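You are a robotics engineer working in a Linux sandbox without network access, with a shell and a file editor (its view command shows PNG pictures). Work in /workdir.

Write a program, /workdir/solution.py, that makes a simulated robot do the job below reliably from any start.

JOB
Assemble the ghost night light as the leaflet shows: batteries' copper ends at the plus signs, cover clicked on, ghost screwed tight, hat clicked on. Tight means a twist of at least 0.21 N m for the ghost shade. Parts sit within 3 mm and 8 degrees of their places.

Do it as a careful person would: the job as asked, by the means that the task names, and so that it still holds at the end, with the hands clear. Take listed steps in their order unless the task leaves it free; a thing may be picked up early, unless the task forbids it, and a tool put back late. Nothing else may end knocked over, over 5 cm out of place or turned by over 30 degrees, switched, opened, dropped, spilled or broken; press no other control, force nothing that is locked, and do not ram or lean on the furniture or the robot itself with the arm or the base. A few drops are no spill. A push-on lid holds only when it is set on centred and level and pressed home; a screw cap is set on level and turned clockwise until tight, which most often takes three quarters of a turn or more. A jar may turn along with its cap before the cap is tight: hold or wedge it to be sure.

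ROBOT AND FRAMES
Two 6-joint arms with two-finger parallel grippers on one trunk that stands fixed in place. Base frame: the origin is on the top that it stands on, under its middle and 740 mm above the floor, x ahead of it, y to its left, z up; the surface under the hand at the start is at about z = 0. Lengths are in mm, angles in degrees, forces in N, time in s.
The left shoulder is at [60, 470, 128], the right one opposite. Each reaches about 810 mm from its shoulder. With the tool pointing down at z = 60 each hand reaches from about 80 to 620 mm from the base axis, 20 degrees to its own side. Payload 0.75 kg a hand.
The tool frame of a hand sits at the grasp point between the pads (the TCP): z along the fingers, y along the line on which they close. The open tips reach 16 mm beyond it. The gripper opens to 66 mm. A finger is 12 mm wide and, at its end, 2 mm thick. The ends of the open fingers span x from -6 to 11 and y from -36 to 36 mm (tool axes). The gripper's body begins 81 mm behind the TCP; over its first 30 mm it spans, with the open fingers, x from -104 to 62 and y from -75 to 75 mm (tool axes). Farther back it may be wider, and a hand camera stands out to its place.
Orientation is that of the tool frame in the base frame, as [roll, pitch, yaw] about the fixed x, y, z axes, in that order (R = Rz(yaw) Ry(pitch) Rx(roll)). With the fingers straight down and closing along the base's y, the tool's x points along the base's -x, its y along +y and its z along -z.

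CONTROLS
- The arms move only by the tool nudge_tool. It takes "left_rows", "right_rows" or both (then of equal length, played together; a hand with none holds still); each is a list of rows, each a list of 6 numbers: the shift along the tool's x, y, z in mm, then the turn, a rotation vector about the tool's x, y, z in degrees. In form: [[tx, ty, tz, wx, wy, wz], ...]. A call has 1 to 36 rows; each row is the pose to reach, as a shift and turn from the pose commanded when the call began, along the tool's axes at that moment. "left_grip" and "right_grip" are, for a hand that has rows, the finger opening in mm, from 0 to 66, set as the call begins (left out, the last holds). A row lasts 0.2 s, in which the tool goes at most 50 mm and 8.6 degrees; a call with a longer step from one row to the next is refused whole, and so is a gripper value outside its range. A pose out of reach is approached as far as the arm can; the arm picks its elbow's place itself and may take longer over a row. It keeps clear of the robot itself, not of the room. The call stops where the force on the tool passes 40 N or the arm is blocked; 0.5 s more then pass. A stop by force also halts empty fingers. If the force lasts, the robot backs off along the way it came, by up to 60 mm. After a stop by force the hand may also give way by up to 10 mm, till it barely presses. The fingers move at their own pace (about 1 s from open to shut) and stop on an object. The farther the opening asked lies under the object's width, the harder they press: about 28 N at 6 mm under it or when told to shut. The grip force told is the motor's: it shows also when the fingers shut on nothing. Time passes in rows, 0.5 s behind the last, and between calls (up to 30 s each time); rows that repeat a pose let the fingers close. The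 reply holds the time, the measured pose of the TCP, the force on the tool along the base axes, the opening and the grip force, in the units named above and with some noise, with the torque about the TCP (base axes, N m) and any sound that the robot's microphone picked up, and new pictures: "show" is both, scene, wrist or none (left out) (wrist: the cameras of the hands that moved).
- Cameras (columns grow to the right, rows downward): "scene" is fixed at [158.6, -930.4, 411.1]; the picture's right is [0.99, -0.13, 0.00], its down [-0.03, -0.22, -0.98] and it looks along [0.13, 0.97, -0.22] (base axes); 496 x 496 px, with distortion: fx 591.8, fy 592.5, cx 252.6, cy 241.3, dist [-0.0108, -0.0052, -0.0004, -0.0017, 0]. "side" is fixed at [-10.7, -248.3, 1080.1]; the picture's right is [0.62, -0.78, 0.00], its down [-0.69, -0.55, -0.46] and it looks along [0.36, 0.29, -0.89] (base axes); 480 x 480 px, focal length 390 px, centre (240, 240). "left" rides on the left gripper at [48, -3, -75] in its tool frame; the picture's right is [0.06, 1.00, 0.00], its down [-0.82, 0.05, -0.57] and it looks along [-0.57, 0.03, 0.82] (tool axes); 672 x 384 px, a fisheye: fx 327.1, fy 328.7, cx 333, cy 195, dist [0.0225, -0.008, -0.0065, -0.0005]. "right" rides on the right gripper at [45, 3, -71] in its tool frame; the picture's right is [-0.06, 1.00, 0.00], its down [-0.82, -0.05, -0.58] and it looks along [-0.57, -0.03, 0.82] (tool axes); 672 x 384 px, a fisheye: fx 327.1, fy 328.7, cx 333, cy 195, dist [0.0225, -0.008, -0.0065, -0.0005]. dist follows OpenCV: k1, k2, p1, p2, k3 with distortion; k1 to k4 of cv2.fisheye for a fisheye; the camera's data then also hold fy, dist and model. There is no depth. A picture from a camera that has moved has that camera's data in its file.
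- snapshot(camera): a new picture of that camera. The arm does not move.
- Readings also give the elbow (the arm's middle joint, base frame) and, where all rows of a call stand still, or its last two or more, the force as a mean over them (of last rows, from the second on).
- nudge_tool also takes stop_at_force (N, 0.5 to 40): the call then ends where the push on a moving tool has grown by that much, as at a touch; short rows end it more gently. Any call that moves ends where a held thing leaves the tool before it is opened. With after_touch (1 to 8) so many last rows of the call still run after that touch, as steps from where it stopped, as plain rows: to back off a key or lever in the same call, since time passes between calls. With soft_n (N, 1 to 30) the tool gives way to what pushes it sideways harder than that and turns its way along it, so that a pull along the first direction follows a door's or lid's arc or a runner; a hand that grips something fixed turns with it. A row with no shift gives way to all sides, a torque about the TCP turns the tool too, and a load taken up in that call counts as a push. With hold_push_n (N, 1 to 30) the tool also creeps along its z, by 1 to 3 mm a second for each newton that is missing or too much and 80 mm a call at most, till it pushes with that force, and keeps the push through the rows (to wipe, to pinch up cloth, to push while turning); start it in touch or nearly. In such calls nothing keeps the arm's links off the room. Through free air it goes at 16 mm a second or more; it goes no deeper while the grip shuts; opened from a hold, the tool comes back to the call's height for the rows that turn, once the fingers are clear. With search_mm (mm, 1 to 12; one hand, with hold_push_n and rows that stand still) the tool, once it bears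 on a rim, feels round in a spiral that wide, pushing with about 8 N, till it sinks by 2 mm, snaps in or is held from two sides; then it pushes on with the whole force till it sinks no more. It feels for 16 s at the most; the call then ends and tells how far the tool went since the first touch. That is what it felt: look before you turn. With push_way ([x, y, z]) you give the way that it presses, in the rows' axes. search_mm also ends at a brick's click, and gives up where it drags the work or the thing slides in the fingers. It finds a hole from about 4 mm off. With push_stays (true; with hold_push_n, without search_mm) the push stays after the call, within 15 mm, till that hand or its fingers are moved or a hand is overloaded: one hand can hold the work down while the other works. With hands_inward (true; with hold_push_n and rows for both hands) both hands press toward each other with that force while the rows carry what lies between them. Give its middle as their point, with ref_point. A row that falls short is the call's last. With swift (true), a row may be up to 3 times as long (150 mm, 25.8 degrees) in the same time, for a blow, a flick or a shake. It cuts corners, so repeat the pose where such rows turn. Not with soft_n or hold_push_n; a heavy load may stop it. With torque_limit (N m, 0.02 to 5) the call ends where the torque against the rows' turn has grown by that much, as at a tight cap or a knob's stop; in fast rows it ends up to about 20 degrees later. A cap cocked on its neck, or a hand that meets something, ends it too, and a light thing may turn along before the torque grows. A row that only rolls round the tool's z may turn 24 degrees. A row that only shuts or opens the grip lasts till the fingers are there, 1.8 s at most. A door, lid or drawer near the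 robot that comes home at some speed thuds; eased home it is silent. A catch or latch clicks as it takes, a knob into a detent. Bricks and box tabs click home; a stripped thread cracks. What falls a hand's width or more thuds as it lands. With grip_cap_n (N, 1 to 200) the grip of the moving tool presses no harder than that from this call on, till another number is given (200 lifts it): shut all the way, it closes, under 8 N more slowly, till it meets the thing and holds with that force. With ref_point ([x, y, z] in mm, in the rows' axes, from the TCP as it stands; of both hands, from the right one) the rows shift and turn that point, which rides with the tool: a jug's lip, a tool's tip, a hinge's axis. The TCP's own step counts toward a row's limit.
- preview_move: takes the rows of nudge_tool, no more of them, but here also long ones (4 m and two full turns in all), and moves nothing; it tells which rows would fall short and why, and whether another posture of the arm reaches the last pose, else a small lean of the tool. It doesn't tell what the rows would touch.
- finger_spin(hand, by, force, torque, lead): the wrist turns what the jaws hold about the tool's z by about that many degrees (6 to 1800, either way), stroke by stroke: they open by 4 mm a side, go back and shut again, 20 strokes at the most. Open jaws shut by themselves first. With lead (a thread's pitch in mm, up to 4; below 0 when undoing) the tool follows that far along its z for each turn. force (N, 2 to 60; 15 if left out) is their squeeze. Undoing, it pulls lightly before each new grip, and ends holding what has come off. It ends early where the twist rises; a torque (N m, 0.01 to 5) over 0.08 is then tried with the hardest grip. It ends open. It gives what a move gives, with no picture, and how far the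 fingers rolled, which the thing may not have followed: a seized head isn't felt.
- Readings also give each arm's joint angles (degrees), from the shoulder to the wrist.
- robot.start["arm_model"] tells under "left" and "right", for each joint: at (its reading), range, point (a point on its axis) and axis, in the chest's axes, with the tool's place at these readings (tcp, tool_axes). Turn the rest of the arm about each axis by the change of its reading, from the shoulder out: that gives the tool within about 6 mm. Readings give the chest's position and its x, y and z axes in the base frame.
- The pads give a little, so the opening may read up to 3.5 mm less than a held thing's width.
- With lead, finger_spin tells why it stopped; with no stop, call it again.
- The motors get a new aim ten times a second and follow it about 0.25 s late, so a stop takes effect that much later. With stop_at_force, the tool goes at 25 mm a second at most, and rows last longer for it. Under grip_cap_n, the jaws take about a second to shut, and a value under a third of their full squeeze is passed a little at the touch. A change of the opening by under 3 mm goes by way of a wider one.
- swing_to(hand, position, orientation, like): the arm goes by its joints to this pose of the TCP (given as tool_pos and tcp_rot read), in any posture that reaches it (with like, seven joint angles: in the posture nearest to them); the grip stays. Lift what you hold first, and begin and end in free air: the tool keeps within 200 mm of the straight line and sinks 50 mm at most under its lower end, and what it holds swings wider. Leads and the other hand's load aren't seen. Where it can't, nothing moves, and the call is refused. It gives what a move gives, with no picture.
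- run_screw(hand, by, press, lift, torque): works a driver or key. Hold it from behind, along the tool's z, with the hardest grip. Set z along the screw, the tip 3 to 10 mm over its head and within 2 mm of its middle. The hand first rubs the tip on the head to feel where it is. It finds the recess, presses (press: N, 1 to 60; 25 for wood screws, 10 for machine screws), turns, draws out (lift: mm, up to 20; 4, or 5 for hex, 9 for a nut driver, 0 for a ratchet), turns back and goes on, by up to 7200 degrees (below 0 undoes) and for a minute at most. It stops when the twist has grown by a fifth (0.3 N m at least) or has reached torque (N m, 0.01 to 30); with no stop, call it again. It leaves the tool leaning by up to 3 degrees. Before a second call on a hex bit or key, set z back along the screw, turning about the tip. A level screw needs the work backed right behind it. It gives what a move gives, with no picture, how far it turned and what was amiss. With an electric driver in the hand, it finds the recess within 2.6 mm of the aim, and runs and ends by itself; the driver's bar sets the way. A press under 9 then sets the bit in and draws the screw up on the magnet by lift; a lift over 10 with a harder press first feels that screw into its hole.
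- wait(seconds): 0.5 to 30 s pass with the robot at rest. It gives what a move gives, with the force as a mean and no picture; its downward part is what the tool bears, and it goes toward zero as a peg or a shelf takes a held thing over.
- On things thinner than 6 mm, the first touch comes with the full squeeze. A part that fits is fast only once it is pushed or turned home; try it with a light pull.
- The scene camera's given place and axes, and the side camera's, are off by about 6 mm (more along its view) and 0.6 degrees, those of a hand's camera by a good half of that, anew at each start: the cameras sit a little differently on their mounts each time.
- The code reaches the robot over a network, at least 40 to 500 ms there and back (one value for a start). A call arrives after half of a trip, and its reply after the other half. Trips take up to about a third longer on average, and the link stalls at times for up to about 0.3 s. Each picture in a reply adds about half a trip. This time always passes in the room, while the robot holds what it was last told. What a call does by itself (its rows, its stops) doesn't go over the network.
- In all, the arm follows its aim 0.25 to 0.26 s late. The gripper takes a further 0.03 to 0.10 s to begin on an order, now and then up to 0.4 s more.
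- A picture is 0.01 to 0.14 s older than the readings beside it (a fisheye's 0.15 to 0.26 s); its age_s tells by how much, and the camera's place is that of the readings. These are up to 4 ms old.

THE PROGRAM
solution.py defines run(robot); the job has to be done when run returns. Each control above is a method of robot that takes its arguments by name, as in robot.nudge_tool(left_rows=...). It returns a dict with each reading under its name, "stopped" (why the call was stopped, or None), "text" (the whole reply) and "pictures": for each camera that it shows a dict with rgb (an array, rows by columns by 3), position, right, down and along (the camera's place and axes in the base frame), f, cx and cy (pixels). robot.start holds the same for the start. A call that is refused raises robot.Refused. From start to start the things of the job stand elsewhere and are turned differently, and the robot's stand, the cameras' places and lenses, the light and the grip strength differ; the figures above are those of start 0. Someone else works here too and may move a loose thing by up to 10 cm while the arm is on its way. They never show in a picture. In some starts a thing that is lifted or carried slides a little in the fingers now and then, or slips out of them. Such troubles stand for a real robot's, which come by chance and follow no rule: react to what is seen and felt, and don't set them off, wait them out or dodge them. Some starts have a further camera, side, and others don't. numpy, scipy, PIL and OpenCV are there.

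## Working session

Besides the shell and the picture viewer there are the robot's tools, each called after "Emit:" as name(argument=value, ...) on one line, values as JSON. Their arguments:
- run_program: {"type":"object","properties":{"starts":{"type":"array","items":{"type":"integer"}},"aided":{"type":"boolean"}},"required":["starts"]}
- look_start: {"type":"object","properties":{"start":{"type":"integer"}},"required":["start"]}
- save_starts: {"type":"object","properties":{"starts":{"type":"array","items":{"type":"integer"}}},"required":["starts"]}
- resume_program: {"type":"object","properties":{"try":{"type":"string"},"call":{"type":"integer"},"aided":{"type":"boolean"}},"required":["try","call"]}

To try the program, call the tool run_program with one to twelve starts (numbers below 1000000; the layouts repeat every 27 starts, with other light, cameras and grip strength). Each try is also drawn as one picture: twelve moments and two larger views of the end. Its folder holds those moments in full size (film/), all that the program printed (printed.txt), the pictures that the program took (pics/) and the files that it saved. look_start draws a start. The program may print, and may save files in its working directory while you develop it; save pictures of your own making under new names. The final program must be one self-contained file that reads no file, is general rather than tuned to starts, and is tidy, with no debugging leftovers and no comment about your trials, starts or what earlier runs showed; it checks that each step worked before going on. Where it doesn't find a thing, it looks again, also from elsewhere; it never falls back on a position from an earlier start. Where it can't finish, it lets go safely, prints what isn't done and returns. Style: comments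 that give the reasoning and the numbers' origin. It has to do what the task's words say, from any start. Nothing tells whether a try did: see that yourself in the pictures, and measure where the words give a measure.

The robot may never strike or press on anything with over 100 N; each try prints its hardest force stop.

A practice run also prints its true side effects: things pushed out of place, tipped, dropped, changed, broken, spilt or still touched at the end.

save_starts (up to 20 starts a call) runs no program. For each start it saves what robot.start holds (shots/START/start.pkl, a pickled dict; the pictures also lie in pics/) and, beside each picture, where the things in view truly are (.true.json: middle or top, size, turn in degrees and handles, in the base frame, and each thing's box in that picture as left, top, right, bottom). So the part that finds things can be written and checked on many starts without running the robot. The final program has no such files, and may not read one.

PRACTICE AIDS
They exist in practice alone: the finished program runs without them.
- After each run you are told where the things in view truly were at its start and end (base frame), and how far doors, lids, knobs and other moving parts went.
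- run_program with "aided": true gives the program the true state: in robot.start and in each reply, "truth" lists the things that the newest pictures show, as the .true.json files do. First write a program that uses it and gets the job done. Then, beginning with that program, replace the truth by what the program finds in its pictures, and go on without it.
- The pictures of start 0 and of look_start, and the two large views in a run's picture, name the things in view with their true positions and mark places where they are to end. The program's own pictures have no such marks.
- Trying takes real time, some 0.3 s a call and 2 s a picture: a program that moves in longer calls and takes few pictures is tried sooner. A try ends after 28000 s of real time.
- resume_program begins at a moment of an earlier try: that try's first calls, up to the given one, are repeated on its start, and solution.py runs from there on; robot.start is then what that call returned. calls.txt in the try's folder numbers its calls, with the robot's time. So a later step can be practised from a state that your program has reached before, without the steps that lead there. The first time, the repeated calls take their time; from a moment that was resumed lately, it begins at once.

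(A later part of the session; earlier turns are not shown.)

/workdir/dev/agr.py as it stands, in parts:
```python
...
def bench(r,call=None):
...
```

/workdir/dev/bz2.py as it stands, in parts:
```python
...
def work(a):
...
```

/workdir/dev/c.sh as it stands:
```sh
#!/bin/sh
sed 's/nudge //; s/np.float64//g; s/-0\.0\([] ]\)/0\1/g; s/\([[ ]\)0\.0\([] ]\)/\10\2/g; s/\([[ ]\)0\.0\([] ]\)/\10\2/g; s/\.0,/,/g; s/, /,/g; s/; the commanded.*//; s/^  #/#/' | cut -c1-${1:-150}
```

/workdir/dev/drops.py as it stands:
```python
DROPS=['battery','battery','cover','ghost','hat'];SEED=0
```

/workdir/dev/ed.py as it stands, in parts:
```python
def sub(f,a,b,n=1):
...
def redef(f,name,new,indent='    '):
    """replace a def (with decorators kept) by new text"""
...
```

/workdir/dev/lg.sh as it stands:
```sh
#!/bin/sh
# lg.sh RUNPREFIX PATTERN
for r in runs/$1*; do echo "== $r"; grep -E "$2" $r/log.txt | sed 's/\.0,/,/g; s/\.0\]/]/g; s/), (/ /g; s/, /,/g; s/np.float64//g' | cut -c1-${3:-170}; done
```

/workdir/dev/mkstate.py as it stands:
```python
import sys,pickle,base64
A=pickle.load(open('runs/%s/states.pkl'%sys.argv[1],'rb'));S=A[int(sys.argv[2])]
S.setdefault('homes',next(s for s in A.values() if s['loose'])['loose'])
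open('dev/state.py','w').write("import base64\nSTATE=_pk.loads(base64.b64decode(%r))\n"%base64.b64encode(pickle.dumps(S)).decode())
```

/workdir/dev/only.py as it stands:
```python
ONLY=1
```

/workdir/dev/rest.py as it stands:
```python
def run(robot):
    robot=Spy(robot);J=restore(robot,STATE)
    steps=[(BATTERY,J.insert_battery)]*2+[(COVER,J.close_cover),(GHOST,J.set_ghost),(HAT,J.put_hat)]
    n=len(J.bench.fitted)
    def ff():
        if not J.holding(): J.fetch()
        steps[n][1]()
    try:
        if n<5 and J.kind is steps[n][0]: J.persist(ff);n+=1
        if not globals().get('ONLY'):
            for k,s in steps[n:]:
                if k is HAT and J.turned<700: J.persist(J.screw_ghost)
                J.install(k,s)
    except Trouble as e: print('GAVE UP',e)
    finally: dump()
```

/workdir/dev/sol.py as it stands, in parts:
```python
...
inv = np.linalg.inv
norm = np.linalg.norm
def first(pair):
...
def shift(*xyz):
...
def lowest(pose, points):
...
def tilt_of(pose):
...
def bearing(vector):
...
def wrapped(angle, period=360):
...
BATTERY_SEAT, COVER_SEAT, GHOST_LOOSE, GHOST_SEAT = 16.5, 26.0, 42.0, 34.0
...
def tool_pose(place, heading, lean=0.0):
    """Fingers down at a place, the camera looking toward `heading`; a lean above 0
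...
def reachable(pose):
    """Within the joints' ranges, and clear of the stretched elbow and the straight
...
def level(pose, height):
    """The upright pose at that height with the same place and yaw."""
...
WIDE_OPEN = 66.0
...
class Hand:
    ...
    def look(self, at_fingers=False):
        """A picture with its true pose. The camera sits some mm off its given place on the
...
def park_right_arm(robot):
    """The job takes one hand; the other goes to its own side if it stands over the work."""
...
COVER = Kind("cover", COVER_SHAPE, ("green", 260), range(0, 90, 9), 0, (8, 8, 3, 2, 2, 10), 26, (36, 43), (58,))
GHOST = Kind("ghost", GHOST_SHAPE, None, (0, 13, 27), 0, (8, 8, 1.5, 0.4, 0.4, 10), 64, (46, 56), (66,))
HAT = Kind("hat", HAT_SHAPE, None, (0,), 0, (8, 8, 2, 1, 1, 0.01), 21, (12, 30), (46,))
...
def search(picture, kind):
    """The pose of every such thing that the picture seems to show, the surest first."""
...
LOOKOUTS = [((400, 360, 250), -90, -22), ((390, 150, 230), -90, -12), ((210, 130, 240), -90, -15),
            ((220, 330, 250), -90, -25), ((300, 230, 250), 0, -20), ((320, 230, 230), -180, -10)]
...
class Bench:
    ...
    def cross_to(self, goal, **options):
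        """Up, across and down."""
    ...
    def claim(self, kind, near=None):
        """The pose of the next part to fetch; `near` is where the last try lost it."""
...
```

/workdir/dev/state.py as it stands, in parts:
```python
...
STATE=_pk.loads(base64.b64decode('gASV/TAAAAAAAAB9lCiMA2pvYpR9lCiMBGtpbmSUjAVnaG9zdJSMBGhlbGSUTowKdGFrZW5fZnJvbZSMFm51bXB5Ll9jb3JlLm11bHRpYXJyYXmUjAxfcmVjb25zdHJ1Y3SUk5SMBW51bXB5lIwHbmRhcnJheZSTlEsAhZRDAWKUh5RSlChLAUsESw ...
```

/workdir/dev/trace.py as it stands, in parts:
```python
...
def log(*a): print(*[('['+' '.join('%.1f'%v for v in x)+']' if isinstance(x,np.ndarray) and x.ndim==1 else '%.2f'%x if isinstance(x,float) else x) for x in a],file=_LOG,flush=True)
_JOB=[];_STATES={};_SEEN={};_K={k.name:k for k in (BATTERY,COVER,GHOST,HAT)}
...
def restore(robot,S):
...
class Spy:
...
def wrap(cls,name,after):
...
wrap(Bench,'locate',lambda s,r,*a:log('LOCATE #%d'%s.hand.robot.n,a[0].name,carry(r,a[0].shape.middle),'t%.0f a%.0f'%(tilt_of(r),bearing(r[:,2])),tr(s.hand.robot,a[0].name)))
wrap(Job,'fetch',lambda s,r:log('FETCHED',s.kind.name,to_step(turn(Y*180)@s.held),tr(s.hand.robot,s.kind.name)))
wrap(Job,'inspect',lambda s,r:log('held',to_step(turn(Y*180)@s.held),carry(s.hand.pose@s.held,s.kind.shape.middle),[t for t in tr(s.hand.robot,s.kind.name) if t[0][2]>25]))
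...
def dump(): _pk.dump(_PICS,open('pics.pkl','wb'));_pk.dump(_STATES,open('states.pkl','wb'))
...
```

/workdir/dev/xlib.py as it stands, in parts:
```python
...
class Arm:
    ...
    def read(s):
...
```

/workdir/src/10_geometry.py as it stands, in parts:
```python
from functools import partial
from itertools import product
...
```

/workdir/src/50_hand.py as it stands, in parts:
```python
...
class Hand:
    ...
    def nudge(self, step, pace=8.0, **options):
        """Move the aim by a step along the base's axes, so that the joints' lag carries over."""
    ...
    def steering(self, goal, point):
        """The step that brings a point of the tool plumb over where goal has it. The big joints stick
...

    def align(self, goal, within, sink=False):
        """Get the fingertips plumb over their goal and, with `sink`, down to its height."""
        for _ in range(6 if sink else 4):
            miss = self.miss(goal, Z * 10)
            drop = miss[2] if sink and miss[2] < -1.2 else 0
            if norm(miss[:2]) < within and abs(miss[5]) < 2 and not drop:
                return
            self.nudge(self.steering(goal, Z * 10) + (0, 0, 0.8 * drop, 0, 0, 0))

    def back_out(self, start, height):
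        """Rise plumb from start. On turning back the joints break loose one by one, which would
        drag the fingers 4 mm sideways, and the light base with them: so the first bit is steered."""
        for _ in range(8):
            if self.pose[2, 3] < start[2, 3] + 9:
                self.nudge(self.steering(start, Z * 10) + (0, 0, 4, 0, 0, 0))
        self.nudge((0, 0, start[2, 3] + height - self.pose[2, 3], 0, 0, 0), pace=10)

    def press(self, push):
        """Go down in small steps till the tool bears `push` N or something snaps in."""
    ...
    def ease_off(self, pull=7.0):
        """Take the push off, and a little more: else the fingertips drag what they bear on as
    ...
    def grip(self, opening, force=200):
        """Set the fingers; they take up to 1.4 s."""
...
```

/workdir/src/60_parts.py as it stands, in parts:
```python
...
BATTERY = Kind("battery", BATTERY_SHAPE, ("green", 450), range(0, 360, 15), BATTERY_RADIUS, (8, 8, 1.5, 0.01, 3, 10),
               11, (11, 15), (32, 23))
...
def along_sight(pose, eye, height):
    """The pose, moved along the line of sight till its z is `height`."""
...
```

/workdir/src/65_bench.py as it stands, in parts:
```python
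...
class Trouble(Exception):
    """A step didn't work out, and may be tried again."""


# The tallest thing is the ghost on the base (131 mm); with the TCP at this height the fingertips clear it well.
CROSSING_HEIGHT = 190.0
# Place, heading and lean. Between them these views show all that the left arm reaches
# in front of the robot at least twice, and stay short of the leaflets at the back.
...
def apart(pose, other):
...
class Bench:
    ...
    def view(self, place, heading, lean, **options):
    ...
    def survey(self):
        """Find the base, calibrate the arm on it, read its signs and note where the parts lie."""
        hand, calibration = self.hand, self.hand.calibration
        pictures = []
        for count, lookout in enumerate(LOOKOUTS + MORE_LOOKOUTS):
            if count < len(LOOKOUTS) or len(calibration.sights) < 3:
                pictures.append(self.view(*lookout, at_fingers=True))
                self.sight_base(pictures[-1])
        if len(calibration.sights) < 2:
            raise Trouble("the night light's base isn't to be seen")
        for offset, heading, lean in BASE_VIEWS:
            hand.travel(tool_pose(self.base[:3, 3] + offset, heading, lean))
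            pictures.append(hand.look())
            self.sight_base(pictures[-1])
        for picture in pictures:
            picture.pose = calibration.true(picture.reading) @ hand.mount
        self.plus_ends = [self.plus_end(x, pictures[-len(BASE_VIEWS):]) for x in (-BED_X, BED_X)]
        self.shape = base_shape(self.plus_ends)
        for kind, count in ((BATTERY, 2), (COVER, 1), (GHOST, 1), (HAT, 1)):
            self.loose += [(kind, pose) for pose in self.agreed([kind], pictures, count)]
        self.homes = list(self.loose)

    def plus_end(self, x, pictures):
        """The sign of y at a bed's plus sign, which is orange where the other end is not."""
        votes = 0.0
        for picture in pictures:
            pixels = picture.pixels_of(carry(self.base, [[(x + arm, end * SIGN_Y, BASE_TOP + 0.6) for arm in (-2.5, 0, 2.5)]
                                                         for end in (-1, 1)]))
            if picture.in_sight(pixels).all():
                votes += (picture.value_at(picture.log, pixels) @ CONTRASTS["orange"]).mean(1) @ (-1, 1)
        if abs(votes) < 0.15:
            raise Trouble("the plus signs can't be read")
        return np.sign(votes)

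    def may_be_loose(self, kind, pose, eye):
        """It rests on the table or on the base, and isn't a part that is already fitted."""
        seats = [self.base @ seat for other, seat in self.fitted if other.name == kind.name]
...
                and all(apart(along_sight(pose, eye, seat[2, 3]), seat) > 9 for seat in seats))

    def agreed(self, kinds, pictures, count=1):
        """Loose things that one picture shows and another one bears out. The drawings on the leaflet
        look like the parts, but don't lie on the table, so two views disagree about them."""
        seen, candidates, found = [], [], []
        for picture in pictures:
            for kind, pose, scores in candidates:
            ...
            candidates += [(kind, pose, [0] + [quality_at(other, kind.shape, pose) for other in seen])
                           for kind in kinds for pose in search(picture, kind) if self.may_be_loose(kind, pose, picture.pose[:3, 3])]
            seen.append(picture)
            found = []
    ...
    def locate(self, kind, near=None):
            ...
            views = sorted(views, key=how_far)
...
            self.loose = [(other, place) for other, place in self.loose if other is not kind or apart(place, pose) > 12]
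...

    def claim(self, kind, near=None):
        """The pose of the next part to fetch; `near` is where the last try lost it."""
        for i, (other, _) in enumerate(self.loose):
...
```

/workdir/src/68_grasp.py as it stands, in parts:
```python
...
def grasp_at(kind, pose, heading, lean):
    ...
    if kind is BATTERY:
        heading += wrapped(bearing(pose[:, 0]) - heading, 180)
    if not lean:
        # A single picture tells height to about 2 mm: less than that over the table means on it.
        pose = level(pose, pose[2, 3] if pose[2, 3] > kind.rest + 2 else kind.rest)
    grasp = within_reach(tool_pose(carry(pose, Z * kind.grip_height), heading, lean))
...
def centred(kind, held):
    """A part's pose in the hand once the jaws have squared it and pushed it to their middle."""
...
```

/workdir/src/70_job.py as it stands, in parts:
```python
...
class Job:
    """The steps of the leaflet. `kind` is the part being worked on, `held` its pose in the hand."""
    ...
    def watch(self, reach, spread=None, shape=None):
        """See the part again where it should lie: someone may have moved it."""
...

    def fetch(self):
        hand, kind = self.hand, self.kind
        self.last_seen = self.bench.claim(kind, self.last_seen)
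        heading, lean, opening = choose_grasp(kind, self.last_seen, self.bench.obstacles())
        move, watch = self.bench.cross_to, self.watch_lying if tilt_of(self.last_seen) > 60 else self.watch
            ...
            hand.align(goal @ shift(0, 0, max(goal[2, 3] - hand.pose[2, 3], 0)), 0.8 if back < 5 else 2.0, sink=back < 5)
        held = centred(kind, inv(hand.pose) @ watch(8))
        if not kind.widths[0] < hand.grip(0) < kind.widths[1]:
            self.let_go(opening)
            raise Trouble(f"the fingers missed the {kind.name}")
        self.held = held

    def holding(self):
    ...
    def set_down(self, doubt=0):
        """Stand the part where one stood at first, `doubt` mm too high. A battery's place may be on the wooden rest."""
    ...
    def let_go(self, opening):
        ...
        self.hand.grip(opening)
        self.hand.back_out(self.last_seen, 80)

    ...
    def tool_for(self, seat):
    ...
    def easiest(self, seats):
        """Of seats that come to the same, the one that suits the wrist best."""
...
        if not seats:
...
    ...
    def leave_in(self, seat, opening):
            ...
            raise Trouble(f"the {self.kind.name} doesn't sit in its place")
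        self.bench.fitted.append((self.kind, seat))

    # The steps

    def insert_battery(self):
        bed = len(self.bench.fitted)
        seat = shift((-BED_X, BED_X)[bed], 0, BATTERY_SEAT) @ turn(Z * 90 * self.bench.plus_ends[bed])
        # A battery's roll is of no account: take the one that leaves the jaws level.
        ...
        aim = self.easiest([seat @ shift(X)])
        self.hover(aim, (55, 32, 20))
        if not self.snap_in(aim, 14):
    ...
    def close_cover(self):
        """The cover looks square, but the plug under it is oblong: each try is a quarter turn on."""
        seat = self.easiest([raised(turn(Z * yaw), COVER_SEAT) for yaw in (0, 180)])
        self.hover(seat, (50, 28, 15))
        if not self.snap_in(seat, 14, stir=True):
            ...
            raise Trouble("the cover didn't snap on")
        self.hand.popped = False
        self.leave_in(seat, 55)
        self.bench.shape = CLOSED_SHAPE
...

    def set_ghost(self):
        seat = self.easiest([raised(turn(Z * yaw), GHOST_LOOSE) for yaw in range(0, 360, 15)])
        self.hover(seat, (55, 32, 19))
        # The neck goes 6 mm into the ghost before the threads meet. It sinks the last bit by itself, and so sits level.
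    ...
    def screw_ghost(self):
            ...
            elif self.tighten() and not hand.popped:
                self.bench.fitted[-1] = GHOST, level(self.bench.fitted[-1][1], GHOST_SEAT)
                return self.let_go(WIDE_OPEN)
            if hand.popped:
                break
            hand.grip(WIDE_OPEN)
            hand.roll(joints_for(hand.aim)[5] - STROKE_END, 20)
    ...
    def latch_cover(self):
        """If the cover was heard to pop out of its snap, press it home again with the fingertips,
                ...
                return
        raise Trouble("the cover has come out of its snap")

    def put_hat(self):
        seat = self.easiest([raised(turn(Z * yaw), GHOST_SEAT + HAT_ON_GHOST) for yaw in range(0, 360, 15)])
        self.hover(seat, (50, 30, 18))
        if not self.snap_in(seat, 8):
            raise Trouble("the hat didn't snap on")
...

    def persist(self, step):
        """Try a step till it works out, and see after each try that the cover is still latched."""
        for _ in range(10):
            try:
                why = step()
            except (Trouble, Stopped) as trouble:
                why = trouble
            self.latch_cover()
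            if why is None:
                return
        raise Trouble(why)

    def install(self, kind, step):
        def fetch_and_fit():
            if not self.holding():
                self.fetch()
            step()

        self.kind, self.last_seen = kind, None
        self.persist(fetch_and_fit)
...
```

```bash
cd /workdir && dev/lg.sh 037 'TROUBLE|GAVE|LOCATE|UNSEEN|pop|REST|DROP' 120 | grep -v dropped
```

```text
== runs/037_start0
DROP #44 battery [28.4 -13.6 0]
LOCATE #48 battery [189.3 247.1 6] t2 a42 [([321,225,19],-43,138 [185,245,7],-142,0)]
DROP #70 battery [42.9 -10.4 0]
LOCATE #74 battery [323.4 228.8 7.4] t5 a134 [([321,226,19],-46,138 [341,225,28],-77,60)]
LOCATE #133 battery [343.9 222.9 15.4] t35 a104 [([295,233,17],-90,146 [340,220,26],-79,48)]
TROUBLE in fetch the fingers missed the battery
LOCATE #167 battery [344.6 225.7 21.8] t34 a101 [([295,234,17],-90,146 [340,223,25],-84,38)]
TROUBLE in fetch the fingers missed the battery
LOCATE #195 battery [346.4 225.7 21.7] t35 a90 [([296,233,17],-90,146 [342,224,25],-89,35)]
TROUBLE in fetch the fingers missed the battery
LOCATE #222 battery [345.9 226.2 21.2] t33 a90 [([295,234,17],-90,146 [341,224,25],-90,35)]
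TROUBLE in fetch the fingers missed the battery
LOCATE #250 battery [345.9 226.3 21] t34 a90 [([295,234,17],-90,146 [341,224,25],-90,35)]
TROUBLE in fetch the fingers missed the battery
LOCATE #278 battery [345.3 226.4 24.4] t34 a89 [([295,234,17],-90,146 [341,224,24],-90,35)]
TROUBLE in fetch the fingers missed the battery
LOCATE #307 battery [344.4 227.0 26.4] t35 a89 [([295,234,17],-90,146 [341,224,24],-90,35)]
TROUBLE in fetch the fingers missed the battery
LOCATE #335 battery [345.5 226.5 22.5] t34 a89 [([295,234,17],-90,146 [341,224,24],-90,35)]
TROUBLE in fetch the fingers missed the battery
LOCATE #363 battery [345.6 226.7 22.9] t34 a89 [([295,234,17],-90,146 [341,224,24],-90,35)]
TROUBLE in fetch the fingers missed the battery
LOCATE #393 battery [345.3 225.8 24.9] t35 a89 [([296,233,17],-91,146 [341,224,25],-90,35)]
TROUBLE in fetch the fingers missed the battery
== runs/037_start22
DROP #41 battery [-46.3 13.2 0]
LOCATE #45 battery [302.2 188.3 6.5] t0 a61 [([285,187,10],-118,169 [434,47,7],175,0)]
DROP #65 battery [39.4 -22.2 0]
LOCATE #73 battery [472.1 62.5 6.2] t2 a-1 [([451,61,7],177,46 [434,46,7],175,11)]
TROUBLE in fetch the battery isn't where it was
LOCATE #135 battery [450.1 -35.7 5.3] t2 a-3 [([346,183,17],-90,32 [429,-36,7],175,109)]
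TROUBLE in fetch the cover isn't where it was
LOCATE #200 cover [457.9 414.4 12.2] t0 a57 [([444,410,11],-128,0)]
DROP #216 cover [34.4 21.7 0]
LOCATE #220 cover [410.7 210.4 40.9] t1 a176 [([395,207,41],2,0)]
TROUBLE in close_cover the cover didn't snap on
DROP #308 ghost [-25.8 60.1 0]
LOCATE #316 ghost [445.0 429.5 27.3] t97 a136 [([432,427,27],56,95)]
REST ghost [185.2 238.7 68.5] tool tilt 50 part tilt 9 [68.3 23.3 104.3 -9.1 101.7 -9.4]
TROUBLE in set_ghost the ghost can't be brought to its place as it is held
LOCATE #344 ghost [195.0 223.1 49.2] t0 a-13 [([179,223,48],-53,0)]
DROP #447 hat [-1.5 2.0 0]
LOCATE #465 hat [277.9 294.9 10.2] t109 a-3 [([267,292,17],105,110)]
TROUBLE in fetch stopped in row 2 (left hand): the force on the tool passed its limit at 46 N (the readings are from aft
LOCATE #478 hat [277.7 295.1 7.1] t107 a-3 [([267,292,17],105,110)]
TROUBLE in fetch stopped in row 2 (left hand): the force on the tool passed its limit at 40 N (the readings are from aft
LOCATE #491 hat [278.7 294.3 10.3] t108 a-3 [([267,292,17],105,110)]
TROUBLE in fetch stopped in row 2 (left hand): the force on the tool passed its limit at 44 N (the readings are from aft
LOCATE #505 hat [278.1 294.9 8.1] t108 a-3 [([267,292,17],105,110)]
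TROUBLE in fetch stopped in row 2 (left hand): the force on the tool passed its limit at 42 N (the readings are from aft
LOCATE #519 hat [278.8 294.4 11.3] t108 a-3 [([267,292,17],105,110)]
TROUBLE in fetch stopped in row 2 (left hand): the force on the tool passed its limit at 47 N (the readings are from aft
LOCATE #533 hat [278.5 294.6 10.6] t108 a-3 [([267,292,17],105,110)]
TROUBLE in fetch stopped in row 2 (left hand): the force on the tool passed its limit at 40 N (the readings are from aft
LOCATE #545 hat [278.5 294.6 9.9] t108 a-3 [([267,292,17],105,110)]
TROUBLE in fetch stopped in row 2 (left hand): the force on the tool passed its limit at 40 N (the readings are from aft
LOCATE #560 hat [278.1 294.6 8.3] t108 a-3 [([267,292,17],105,110)]
TROUBLE in fetch stopped in row 2 (left hand): the force on the tool passed its limit at 40 N (the readings are from aft
LOCATE #573 hat [278.5 294.6 10.3] t108 a-3 [([267,292,17],105,110)]
TROUBLE in fetch stopped in row 2 (left hand): the force on the tool passed its limit at 41 N (the readings are from aft
== runs/037_start3
TROUBLE in fetch the battery isn't where it was
LOCATE #31 battery [473.9 101.8 5.3] t1 a-90 [([471,108,7],89,63 [188,236,7],-114,0)]
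DROP #52 battery [-10.7 -6.4 0]
LOCATE #56 battery [189.5 233.4 5.9] t0 a63 [([351,176,19],45,160 [188,236,7],-114,0)]
DROP #77 battery [-9.2 40.5 0]
LOCATE #81 battery [338.8 278.3 6.5] t1 a-89 [([351,176,19],45,160 [336,282,7],93,158)]
TROUBLE in fetch stopped in row 1 (left hand): the force on the tool passed its limit at 49 N (the readings are from aft
LOCATE #106 battery [334.1 277.0 6.8] t1 a-89 [([351,176,19],45,160 [332,281,7],93,176)]
TROUBLE in fetch stopped in row 1 (left hand): the force on the tool passed its limit at 55 N (the readings are from aft
LOCATE #130 battery [328.5 276.9 5.4] t0 a-90 [([351,176,19],45,160 [326,281,7],90,169)]
TROUBLE in fetch stopped in row 1 (left hand): the force on the tool passed its limit at 54 N (the readings are from aft
LOCATE #154 battery [328.6 276.8 6.6] t2 a-90 [([351,176,19],45,160 [326,281,7],90,173)]
TROUBLE in fetch the fingers missed the battery
LOCATE #187 battery [328.8 278.2 6.7] t1 a-90 [([351,176,19],45,160 [326,283,7],90,178)]
TROUBLE in fetch stopped in row 2 (left hand): the force on the tool passed its limit at 51 N (the readings are from aft
LOCATE #216 battery [328.4 278.3 6.6] t2 a-90 [([351,176,19],45,160 [326,283,7],90,178)]
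TROUBLE in fetch stopped in row 2 (left hand): the force on the tool passed its limit at 43 N (the readings are from aft
LOCATE #234 battery [328.0 279.5 6] t2 a-90 [([351,176,19],45,160 [326,283,7],90,178)]
TROUBLE in fetch stopped in row 2 (left hand): the force on the tool passed its limit at 45 N (the readings are from aft
== runs/037_start5
DROP #45 battery [-44.8 -28.4 0]
LOCATE #49 battery [189.2 159.0 6.6] t2 a87 [([182,160,7],-96,106 [174,99,7],167,0)]
DROP #69 battery [6.5 -42.1 0]
LOCATE #73 battery [181.3 97.3 6.4] t1 a-14 [([316,60,7],82,50 [174,99,7],167,0)]
LOCATE #125 battery [323.7 57.7 5.6] t0 a-101 [([316,60,7],82,50 [297,182,17],-91,1)]
DROP #189 cover [16.9 2.2 0]
LOCATE #201 cover [338.6 184.6 42.2] t1 a172 [([330,186,41],-89,0)]
TROUBLE in fetch the ghost isn't where it was
LOCATE #252 ghost [115.4 279.0 48.6] t0 a-135 [([106,278,48],-19,0)]
DROP #267 ghost [-10.1 -15.4 0]
TROUBLE in locate no loose ghost is to be seen
TROUBLE in locate no loose ghost is to be seen
TROUBLE in locate no loose ghost is to be seen
TROUBLE in locate no loose ghost is to be seen
TROUBLE in locate no loose ghost is to be seen
TROUBLE in locate no loose ghost is to be seen
TROUBLE in locate no loose ghost is to be seen
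TROUBLE in locate no loose ghost is to be seen
```

```bash
cd /workdir && grep -A16 "LOCATE #465" runs/037_start22/log.txt | dev/c.sh 130; grep -A34 "LOCATE #81 " runs/037_start3/log.txt | dev/c.sh 120 | grep -v "^spot" | head -24; cat > /tmp/a.py <<'EOF'
import re,glob,collections
D=collections.defaultdict(list)
for r in sorted(sum([glob.glob('runs/%s_*'%p) for p in ('027','028','035','037')],[])):
    L=open(r+'/log.txt').read().split('\n')
    for i,l in enumerate(L):
        if l.startswith('FETCHED'):
            F=[];n=0
            for k in L[:i-1][::-1]:
                n+=k.startswith('spot')
                if n>2: break
                m=re.search(r'F \[\S+ \S+ (\S+)\]',k)
                if m: F.append(int(m.group(1)))
            D[l.split()[1]].append(max(F))
for k,v in D.items(): print(k,sorted(v))
EOF
./py /tmp/a.py
```

```text
LOCATE #465 hat [277.9 294.9 10.2] t109 a-3 [([267,292,17.0],105,110)]
GRASP hat [176.6 36.0 46.0] cost 1.32
#466 t823 [-110.3 117.2 113.0 9.0 -47.3 97.2] {'left_grip': 46.0} @ [322.7 289.4 101.3] F [2,-2,6] M [8,38,-6] g 45.90  
spot 110 HAT [-0.1 -1.8 6.3 0.1 0.5 0.2] z 24.02 m 0.89 s 1.00 
#468 t825 [1.2 -0.7 43.0 0.4 -1.1 -0.2]  @ [298.6 290.2 65.5] F [4,-2,6] M [15,31,-16] g 45.90  
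#469 t826 [-2.3 0.5 1.9 0.1 0.1 -0.5]  @ [295.1 289.9 62.8] F [6,-3,3] M [20,35,-13] g 45.90  
spot 111 HAT [0.8 -0.1 0.7 0 0.1 0.1] z 24.76 m 0.92 s 1.00 
#471 t828 [1.4 -1.6 38.2 -0.2 0.2 0.3]  @ [272.1 291.8 35.0] F [4,-1,6] M [17,32,-13] g 45.90  
#472 t829 [1.8 0.6 8.5 0.2 0.1 -0.1]  @ [271.6 292.1 33.1] F [15,-2,22] M [66,24,-21] g 46.20  
#473 t830 [0.2 0.8 5.9 0.3 -0.3 0.3]  @ [271.5 292.2 33.1] F [18,0,33] M [97,12,-34] g 46.50  
#474 t831 [0.3 0.9 5.9 0.3 -0.6 0.3]  @ [271.5 292.1 32.9] F [4,-2,4] M [5,-40,5] g 45.90 stopped in row 2 (left hand): the force 
TROUBLE in fetch stopped in row 2 (left hand): the force on the tool passed its limit at 46 N (the readings are from after the sto
#475 t836 [-183.4 -44.2 -130.5 -8.6 46.8 -96.2] {'left_grip': 66.0} @ [209.7 333.8 247.1] F [8,-10,5] M [-7,-2,-1] g 66.00  
#477 t846 [-102.3 95.9 -29.2 -27.2 -12.7 86.2] {'left_grip': 66.0} @ [303.0 235.7 226.2] F [-10,9,-6] M [33,24,5] g 66.00  
LOCATE #478 hat [277.7 295.1 7.1] t107 a-3 [([267,292,17.0],105,110)]
GRASP hat [176.8 36.0 46.0] cost 2.16
#479 t854 [0.7 -54.5 134.2 0.6 -45.9 3.6] {'left_grip': 46.0} @ [325.6 290.4 98.2] F [4,-2,5] M [10,40,-2] g 45.90  
LOCATE #81 battery [338.8 278.3 6.5] t1 a-89 [([351,176,19.0],45,160),([336,282,7.0],93,158)]
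GRASP battery [272.9 0 32.0] cost -4.82
#82 t149 [31.4 -29.6 99.1 24.3 -10.9 -91.4] {'left_grip': 66.0} @ [366.8 264.9 141.9] F [2,-2,6] M [27,28,-7] g 65.90  
#84 t151 [0.6 -53.8 11.4 -24.2 -0.4 -0.2]  @ [312.9 261.9 130.8] F [11,-13,2] M [23,25,12] g 65.90  
TRI 6.76 0.00
#86 t152 [8.2 12.2 68.3 12.3 -7.9 -0.2] {'left_grip': 32.0} @ [335.5 281.5 80.6] F [2,-1,6] M [31,26,-2] g 31.90  
#88 t154 [-0.6 1.5 40.2 1.1 0.1 0.1]  @ [339.5 279.8 40.6] F [1,-3,7] M [30,24,-1] g 31.90  
#89 t155 [1.8 -3.6 0.1 -0.3 -0.1 0]  @ [335.2 282.7 35.4] F [6,-5,2] M [18,32,3] g 31.90  
#91 t156 [-0.2 1.5 8.9 -0.6 -0.3 -0.5]  @ [337.2 281.5 30.7] F [2,-2,7] M [22,29,-5] g 31.90  
#92 t157 [1.0 -2.0 0 0.6 0.3 -0.4]  @ [336.2 282.4 30.4] F [-1,1,3] M [-24,-28,-2] g 31.90  
#94 t159 [-0.1 0.7 10.2 0.2 0.2 0.2]  @ [337.2 282.9 22.0] F [3,-4,14] M [24,54,2] g 32.30  
#95 t160 [-0.8 -1.7 1.5 0.5 -0.2 0.3]  @ [337.1 282.9 21.9] F [1,0,15] M [20,29,0] g 31.90  
#96 t161 [-0.8 -1.6 1.4 0.5 -0.2 0]  @ [337.0 282.9 21.9] F [2,2,19] M [35,48,-7] g 31.90  
#97 t162 [-0.8 -1.5 1.4 0.4 -0.2 0]  @ [337.0 282.9 21.8] F [-2,4,17] M [8,-5,-9] g 31.70  
#98 t162 [-0.8 -1.4 1.4 0.4 -0.2 -0.1]  @ [336.9 282.9 21.8] F [5,2,21] M [37,32,-12] g 31.50  
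#99 t164 [-0.7 -1.3 1.4 0.4 -0.2 -0.4]  @ [336.9 283.0 21.7] F [7,3,28] M [67,73,-33] g 31.50  
#100 t164 [-0.8 -1.3 1.3 0.4 -0.2 -0.3]  @ [336.9 283.1 21.7] F [3,8,27] M [34,14,-31] g 31.50  
#102 t166 [0 0 0 0 0 0] {'grip_cap_n': 200,'left_grip': 0.0} @ [329.3 282.5 21.8] F [-3,0,0] M [-4,-12,1] g 17.40 stoppe
TROUBLE in fetch stopped in row 1 (left hand): the force on the tool passed its limit at 49 N (the readings are from aft
#103 t170 [-47.0 -43.0 -225.2 12.4 15.3 -86.7] {'left_grip': 66.0} @ [299.3 235.7 247.5] F [-13,10,-10] M [-18,-37,3] g 
#105 t174 [-94.2 127.0 -33.1 -32.2 1.1 83.7] {'left_grip': 66.0} @ [397.5 359.9 247.5] F [10,-7,7] M [7,33,18] g 65.90  
LOCATE #106 battery [334.1 277.0 6.8] t1 a-89 [([351,176,19.0],45,160),([332,281,7.0],93,176)]
GRASP battery [272.7 0 32.0] cost -4.83
#107 t178 [-133.6 -38.2 65.3 12.7 -14.0 -0.8] {'left_grip': 66.0} @ [362.4 264.1 141.2] F [3,-2,7] M [29,28,-3] g 65.90 
battery [4, 4, 5, 5, 5, 5, 5, 5, 5, 5, 6, 6, 6, 6, 6, 6, 6, 6, 6, 6, 6, 6, 6, 6, 6, 6, 6, 6, 6, 7, 7, 7, 7, 7, 7, 7, 7, 7, 7, 7, 7, 7, 7, 7, 7, 7, 7, 7, 8, 8, 8, 8, 8, 9, 9, 9, 12, 12, 26, 32]
cover [5, 5, 5, 5, 6, 6, 6, 6, 6, 6, 6, 6, 6, 6, 6, 6, 6, 6, 7, 7, 7, 7, 7, 7, 7, 8]
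ghost [2, 2, 3, 4, 4, 5, 5, 5, 5, 6, 6, 6, 6, 6, 6, 6, 6, 6, 7, 7, 7, 7, 8, 8]
hat [5, 5, 5, 5, 5, 5, 6, 6, 6, 6, 6, 6, 6, 6, 6, 6, 7, 8, 8]
```

```bash
cd /workdir && cat > /tmp/e.py <<'EOF'
from ed import *
H='src/50_hand.py';P='src/60_parts.py';B='src/65_bench.py';G='src/68_grasp.py';J='src/70_job.py'
redef(H,'align','''    def align(self, goal, within, sink=False):
        """Get the fingertips plumb over their goal and, with `sink`, down to its height or onto
        what they meet first. In free air the push reads 4 N at most."""
        for _ in range(6 if sink else 4):
            if self.push > 6:
                self.ease_off()
                sink = False
            miss = self.miss(goal, Z * 10)
            drop = miss[2] if sink and miss[2] < -1.2 else 0
            if norm(miss[:2]) < within and abs(miss[5]) < 2 and not drop:
                return
            self.nudge(self.steering(goal, Z * 10) + (0, 0, 0.8 * drop, 0, 0, 0))
''')
redef(H,'back_out','''    def back_out(self, start, height):
        """Rise plumb from start. On turning back the joints break loose one by one, which would
        drag the fingers 4 mm sideways, and the light base with them: so the first bit is steered."""
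        for _ in range(8):
            if self.pose[2, 3] < start[2, 3] + min(height, 9):
                self.nudge(self.steering(start, Z * 10) + (0, 0, min(height, 4), 0, 0, 0))
        if height > 9:
            self.nudge((0, 0, start[2, 3] + height - self.pose[2, 3], 0, 0, 0), pace=10)
''')
sub(J,'''        held = centred(kind, inv(hand.pose) @ watch(8))
        if not kind.widths[0] < hand.grip(0) < kind.widths[1]:
            self.let_go(opening)
            raise Trouble(f"the fingers missed the {kind.name}")
        self.held = held
''','''        # A fingertip may catch on an edge beside the part: then try a little higher.
        for reach in (8, 30, 30):
            held = centred(kind, inv(hand.pose) @ watch(reach))
            if kind.widths[0] < hand.grip(0) < kind.widths[1]:
                self.held = held
                return
            hand.grip(opening)
            hand.back_out(hand.pose, 1.5)
        hand.back_out(hand.pose, 50)
        raise Trouble(f"the fingers missed the {kind.name}")
''')
sub(G,'''        heading += wrapped(bearing(pose[:, 0]) - heading, 180)
''','''        heading += wrapped(bearing(pose[:, 0]) - heading, 180)
        # One that sticks up out of the base is taken near its upper end.
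        pose = pose @ shift(X * np.copysign(15, pose[2, 0]) * (abs(pose[2, 0]) > 0.3))
''')
sub(J,'''        seats = [seat for seat in seats if reachable(self.tool_for(seat)) and tilt_of(self.tool_for(seat)) > 145]
        if not seats:''','''        seats = [seat for seat in seats if reachable(self.tool_for(seat)) and tilt_of(self.tool_for(seat)) > 145]
        if not seats or (self.kind is BATTERY and abs(self.held[0, 3]) > 9):''')
redef(B,'may_be_loose','''    def is_new(self, kind, pose, eye):
        """It rests on the table or on the base, and isn't another part that is already known."""
        known = self.loose + [(other, self.base @ seat) for other, seat in self.fitted]
        return ((abs(lowest(pose, kind.shape.points)) < 12 or norm((pose - self.base)[:2, 3]) < 90)
                and all(apart(along_sight(pose, eye, place[2, 3]), place) > 9 for other, place in known if other.name == kind.name))
''')
sub(B,'self.may_be_loose(','self.is_new(')
s=open(B).read();a=s.index('        for pose in self.agreed([kind, kind.fallen]');b=s.index('\n    def claim')
s=s[:a]+'''        for _ in range(2):
            for pose in self.agreed([kind, kind.fallen], (self.view(*view) for view in views)):
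                return pose
        raise Stuck(f"no loose {kind.name} is to be seen")
'''+s[b:]
s=s.replace('''    """A step didn't work out, and may be tried again."""
''','''    """A step didn't work out, and may be tried again."""


class Stuck(Exception):
    """The job can't be finished."""
''').replace('raise Trouble("the night','raise Stuck("the night').replace('raise Trouble("the plus','raise Stuck("the plus')
open(B,'w').write(s)
sub(J,'raise Trouble(why)','raise Stuck(why)');sub(J,'raise Trouble("the cover has come out','raise Stuck("the cover has come out')
sub(J,'(55, 32, 20)','(48, 32, 20)');sub(J,'(50, 28, 15)','(42, 26, 14)');sub(J,'(55, 32, 19)','(45, 29, 17)');sub(J,'(50, 30, 18)','(45, 29, 17)')
for f in ('dev/y2.py','dev/rest.py'): sub(f,'except Trouble as e','except (Stuck,Stopped) as e')
EOF
./py /tmp/e.py; ./py dev/mkstate.py 037_start22 447; dev/build.sh dev/trace.py dev/state.py dev/rest.py dev/only.py
```

```text
(no output)
```

Emit:
resume_program(try="037_start22", call=447, aided=true)

```text
start 22: the program ran to its end; ended at 893 s after 75 calls; force stops 0; side effects: none; picture: runs/038_start22/film.png
truly, at the start (base frame, mm): green battery middle [191.0, 127.0, 7.0], turned -110.0 degrees; green battery middle [434.0, 47.0, 7.0], turned 175.0 degrees; bulb cover middle [434.0, 353.0, 11.0], turned -129.0 degrees; ghost shade middle [170.0, 240.0, 48.0], turned 18.0 degrees; witch hat middle [261.0, 193.0, 23.0], turned -55.0 degrees; square potion bottle middle [341.0, -92.0, 35.0], turned -115.0 degrees; six-sided potion bottle middle [261.0, -137.0, 35.0], turned -75.0 degrees; round potion bottle middle [416.0, -132.0, 35.0], turned -70.0 degrees; night light base middle [361.0, 183.0, 15.0], turned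 -90.0 degrees; oval potion bottle middle [261.0, -212.0, 35.0], turned -110.0 degrees; leaflet middle [629.0, 309.0, 133.0], turned -96.0 degrees; potion stand middle [366.0, -297.0, 10.0], turned -90.0 degrees; pumpkin stopper middle [261.0, -315.0, 26.0], turned -90.0 degrees; eyeball stopper middle [261.0, -360.0, 25.0], turned -90.0 degrees
truly, at the end (base frame, mm): green battery middle [346.0, 183.0, 17.0], turned -90.0 degrees; green battery middle [376.0, 183.0, 16.0], turned -90.0 degrees; bulb cover middle [360.0, 183.0, 36.0], turned 90.0 degrees; ghost shade middle [360.0, 183.0, 82.0], turned -27.0 degrees; witch hat middle [360.0, 183.0, 146.0], turned -177.0 degrees; night light base middle [360.0, 183.0, 15.0], turned -90.0 degrees; eyeball stopper middle [261.0, -360.0, 25.0], turned -90.0 degrees; pumpkin stopper middle [261.0, -315.0, 26.0], turned -90.0 degrees; potion stand middle [366.0, -297.0, 10.0], turned -90.0 degrees; oval potion bottle middle [261.0, -212.0, 35.0], turned -110.0 degrees; leaflet middle [629.0, 309.0, 133.0], turned -96.0 degrees; square potion bottle middle [341.0, -92.0, 35.0], turned -115.0 degrees; six-sided potion bottle middle [261.0, -137.0, 35.0], turned -75.0 degrees; round potion bottle middle [416.0, -132.0, 35.0], turned -70.0 degrees; leaflet middle [645.0, -297.0, 133.0], turned -90.0 degrees
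```

```bash
cd /workdir && dev/lg.sh 038 'TROUBLE|GAVE|LOCATE|UNSEEN|pop|GRASP|REST|FETCHED' 130; ./py dev/mkstate.py 037_start3 77; dev/build.sh dev/trace.py dev/state.py dev/rest.py dev/only.py
```

```text
== runs/038_start22
LOCATE #18 hat [277.7 294.7 10.1] t109 a-3 [([267,292,17],105,110)]
GRASP hat [176.5 36.0 46] cost 1.33
FETCHED hat [16.6 0.0 -15.7 -107.2 -1.2 143.3] [([266,291,17],105,110)]
REST hat [185.2 238.7 37] tool tilt 40 part tilt 34 [61.1 21.3 109.5 0.7 89.2 0.8]
TROUBLE in put_hat the hat can't be brought to its place as it is held
LOCATE #43 hat [190.6 227.8 22.5] t0 a-92 [([177,228,23],166,0)]
GRASP hat [-61.6 0.0 46] cost -9.20
FETCHED hat [0.1 0.0 -22.4 0.6 1.0 61.6] [([177,228,23],166,0)]
```

Emit:
resume_program(try="037_start3", call=77, aided=true)

```text
start 3: the program ran to its end; ended at 883 s after 561 calls; force stops 0; side effects: none; picture: runs/039_start3/film.png
truly, at the start (base frame, mm): green battery middle [456.0, 156.0, 7.0], turned -13.0 degrees; green battery middle [188.0, 236.0, 7.0], turned -114.0 degrees; bulb cover middle [309.0, 464.0, 11.0], turned 179.0 degrees; ghost shade middle [406.0, -14.0, 48.0], turned -78.0 degrees; witch hat middle [186.0, 158.0, 23.0], turned -143.0 degrees; eyeball stopper middle [261.0, -359.0, 25.0], turned -90.0 degrees; potion stand middle [366.0, -297.0, 10.0], turned -90.0 degrees; pumpkin stopper middle [261.0, -315.0, 26.0], turned -90.0 degrees; leaflet middle [645.0, -297.0, 133.0], turned -90.0 degrees; oval potion bottle middle [261.0, -212.0, 35.0], turned -110.0 degrees; round potion bottle middle [416.0, -132.0, 35.0], turned -70.0 degrees; night light base middle [361.0, 183.0, 15.0], turned -90.0 degrees; six-sided potion bottle middle [261.0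, -137.0, 35.0], turned -75.0 degrees; square potion bottle middle [341.0, -92.0, 35.0], turned -115.0 degrees
truly, at the end (base frame, mm): green battery middle [347.0, 175.0, 20.0], turned 50.0 degrees; green battery middle [189.0, 235.0, 7.0], turned 120.0 degrees; bulb cover middle [309.0, 464.0, 11.0], turned 179.0 degrees; ghost shade middle [406.0, -14.0, 48.0], turned -78.0 degrees; witch hat middle [186.0, 158.0, 23.0], turned -143.0 degrees; night light base middle [360.0, 184.0, 15.0], turned -90.0 degrees; eyeball stopper middle [261.0, -359.0, 25.0], turned -90.0 degrees; potion stand middle [366.0, -297.0, 10.0], turned -90.0 degrees; pumpkin stopper middle [261.0, -315.0, 26.0], turned -90.0 degrees; leaflet middle [645.0, -297.0, 133.0], turned -90.0 degrees; oval potion bottle middle [261.0, -212.0, 35.0], turned -110.0 degrees; square potion bottle middle [341.0, -92.0, 35.0], turned -115.0 degrees; round potion bottle middle [416.0, -132.0, 35.0], turned -70.0 degrees; six-sided potion bottle middle [261.0, -137.0, 35.0], turned -75.0 degrees
GAVE UP the battery didn't snap in
```

```bash
cd /workdir && dev/lg.sh 039 'TROUBLE|GAVE|LOCATE|UNSEEN|pop|GRASP|REST|FETCHED' 130 | head -40
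```

```text
== runs/039_start3
LOCATE #4 battery [338.7 278.4 6.4] t1 a-89 [([351,176,19],45,160 [336,282,7],93,158)]
GRASP battery [272.7 0.0 32] cost -4.81
FETCHED battery [0.9 0.0 -14.6 0.7 -0.6 180] [([351,176,19],45,160 [335,282,7],93,153)]
REST battery [188.8 233.4 21.6] tool tilt 0 part tilt 0 [61.4 -1.3 135.1 -0.0 46.2 1.4]
TROUBLE in insert_battery the battery didn't snap in
LOCATE #64 battery [186.9 233.4 5] t1 a-60 [([351,175,19],45,161 [187,237,7],120,146)]
GRASP battery [299.4 0.0 32] cost -6.36
FETCHED battery [1.2 0.0 -12.6 -0.4 -0.1 -180] [([351,175,19],45,161 [187,237,7],120,144)]
REST battery [188.8 233.4 19.5] tool tilt 0 part tilt 0 [61.4 -0.9 135.2 0.0 45.7 1.4]
TROUBLE in insert_battery the battery didn't snap in
LOCATE #121 battery [188.2 233.3 5.3] t1 a-60 [([351,175,19],45,162 [189,236,7],121,146)]
GRASP battery [300.1 0.0 32] cost -6.35
FETCHED battery [0.1 0.0 -11.9 0.5 -0.7 180] [([351,175,19],45,162 [188,235,7],121,146)]
REST battery [188.8 233.4 16.3] tool tilt 0 part tilt 0 [61.4 -0.4 135.4 0.0 45.0 1.4]
TROUBLE in insert_battery the battery didn't snap in
LOCATE #177 battery [188.2 234.0 5.2] t1 a-60 [([350,176,19],47,162 [190,236,7],120,146)]
GRASP battery [299.7 0.0 32] cost -6.36
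FETCHED battery [0.1 0.0 -12.8 0.5 0.6 -180] [([350,176,19],47,162 [189,235,7],121,144)]
REST battery [188.8 233.4 18.1] tool tilt 0 part tilt 0 [61.4 -0.7 135.3 0.0 45.4 1.4]
TROUBLE in insert_battery the battery didn't snap in
LOCATE #230 battery [186.6 235.3 5.2] t1 a-60 [([348,176,19],50,142 [188,237,7],120,146)]
GRASP battery [299.6 0.0 32] cost -6.36
FETCHED battery [-0.6 0.0 -8.9 0.1 -0.7 180] [([348,176,19],50,142 [187,237,7],121,147)]
REST battery [188.8 233.4 15.8] tool tilt 0 part tilt 0 [61.4 -0.3 135.5 0.0 44.8 1.4]
TROUBLE in insert_battery the battery didn't snap in
LOCATE #287 battery [187.1 234.0 6.2] t1 a-60 [([346,175,20],50,122 [188,236,7],120,146)]
GRASP battery [299.4 0.0 32] cost -6.37
FETCHED battery [1.4 0.0 -10.5 -0.2 -0.2 -180] [([346,175,20],50,122 [188,236,7],120,147)]
REST battery [188.8 233.4 17.4] tool tilt 0 part tilt 0 [61.4 -0.6 135.4 -0.0 45.2 1.4]
TROUBLE in insert_battery the battery didn't snap in
LOCATE #341 battery [187.3 234.1 5] t1 a-60 [([349,175,19],46,99 [189,236,7],120,146)]
GRASP battery [299.4 0.0 32] cost -6.37
FETCHED battery [-0.2 0.0 -10.2 0.1 0.2 -180] [([349,175,19],46,99 [188,235,7],120,146)]
REST battery [188.8 233.4 17.1] tool tilt 0 part tilt 0 [61.4 -0.5 135.4 0.0 45.1 1.4]
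TROUBLE in insert_battery the battery didn't snap in
LOCATE #395 battery [185.8 234.0 5] t1 a-60 [([347,175,20],49,81 [189,236,7],120,146)]
GRASP battery [299.9 0.0 32] cost -6.35
FETCHED battery [-0.1 0.0 -11.7 0.1 -0.5 180] [([347,175,20],49,81 [187,235,7],120,146)]
REST battery [188.8 233.4 16.5] tool tilt 0 part tilt 0 [61.4 -0.5 135.4 0.0 45.0 1.4]
```

```bash
cd /workdir && cat > src/00_head.py <<'EOF'
"""Assemble the ghost night light: two batteries, the cover, the ghost and the hat.

The left hand does it all, guided by its own camera. Things are found by fitting their
known shapes to the edges in a picture. The arm's readings are off by millimetres and
degrees, so it is calibrated on the night light's base, seen from many sides; and before
a part is put in, it is seen in the fingers and the base past it in one picture. A snap
is checked by its sound, the ghost by its twist, and each part by a look. What has been
moved or has slipped is looked for again, and stood up first if it has fallen over.
"""
EOF
cat > src/80_run.py <<'EOF'

def run(robot):
    job = Job(robot)
    steps = {"finding the base and the parts": job.bench.survey,
             "first battery in": job.insert_battery,
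             "second battery in": job.insert_battery,
             "cover clicked on": job.close_cover,
             "ghost set on": job.set_ghost,
             "ghost screwed tight": job.screw_ghost,
             "hat clicked on": job.put_hat,
             "cover still latched": job.latch_cover}
    try:
        park_right_arm(robot)
        for name in list(steps):
            job.persist(steps[name])
            del steps[name]
    except (Stuck, robot.Refused) as why:
        print(f"Can't finish: {why}. Not done: {', '.join(steps)}.")
    finally:
        job.withdraw()
EOF
cat > /tmp/e.py <<'EOF'
from ed import *
J='src/70_job.py'
s=open(J).read();a=s.index('    def persist(')
s=s[:a]+'''    def persist(self, step):
        """Try a step till it works out."""
        for _ in range(10):
            try:
                self.latch_cover()
                return step()
            except (Trouble, Stopped) as trouble:
                why = trouble
        raise Stuck(why)

    def withdraw(self):
        """Put down what is still held, and take the hand clear of the work."""
        with suppress(Stopped):
            if self.holding():
                self.set_down()
        with suppress(Stopped):
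            self.bench.cross_to(tool_pose(*LOOKOUTS[0]), grip=WIDE_OPEN)

'''
open(J,'w').write(s)
sub('src/10_geometry.py','from functools','from contextlib import suppress\nfrom functools')
sub(J,'''        raise Stuck("the cover has come out of its snap")''','''        hand.popped = False
        print("Not sure that the cover is clicked on: a pop was heard, and no snap since.")''')
sub(J,'''    def fetch(self):
        hand, kind = self.hand, self.kind
        self.last_seen = self.bench.claim(kind, self.last_seen)
''','''    def fetch(self, kind):
        """Pick up a part, unless it is still held from the last try."""
        if self.holding():
            return
        hand, self.kind = self.hand, kind
        self.last_seen = self.bench.claim(kind, self.last_seen)
''')
sub(J,'''        self.bench.fitted.append((self.kind, seat))
''','''        self.bench.fitted.append((self.kind, seat))
        self.last_seen = None
''')
sub(J,'''    def insert_battery(self):
''','''    def insert_battery(self):
        self.fetch(BATTERY)
''')
sub(J,'''quarter turn on."""
''','''quarter turn on."""
        self.fetch(COVER)
''')
sub(J,'''    def set_ghost(self):
''','''    def set_ghost(self):
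        self.fetch(GHOST)
''')
sub(J,'''    def put_hat(self):
''','''    def put_hat(self):
        self.last_seen = None if self.kind is GHOST else self.last_seen
        self.fetch(HAT)
''')
sub(J,'''        self.last_seen = None if self.kind is GHOST else self.last_seen
''','')
sub(J,'''                self.bench.fitted[-1] = GHOST, level(self.bench.fitted[-1][1], GHOST_SEAT)
                return self.let_go(WIDE_OPEN)
''','''                self.bench.fitted[-1] = GHOST, level(self.bench.fitted[-1][1], GHOST_SEAT)
                self.let_go(WIDE_OPEN)
                self.last_seen = None
                return
''')
T='dev/trace.py'
sub(T,"wrap(Job,'fetch',lambda s,r:","wrap(Job,'fetch',lambda s,r,*a:")
open('dev/y2.py','w').write('''_run=run;_init=Job.__init__
def _i(s,r): _init(s,r);_JOB.append(s)
Job.__init__=_i
def run(robot):
    try: _run(Spy(robot))
    finally: dump()
''')
open('dev/rest.py','w').write('''def run(robot):
    robot=Spy(robot);J=restore(robot,STATE)
    steps=[J.insert_battery]*2+[J.close_cover,J.set_ghost,J.screw_ghost,J.put_hat,J.latch_cover]
    n=len(J.bench.fitted)+(J.turned>700)
    try:
        for s in steps[n:n+globals().get('ONLY',9)]: J.persist(s)
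    except Stuck as e: print('GAVE UP',e)
    finally: dump()
''')
EOF
./py /tmp/e.py; dev/build.sh dev/trace.py dev/y2.py
```

```text
(no output)
```

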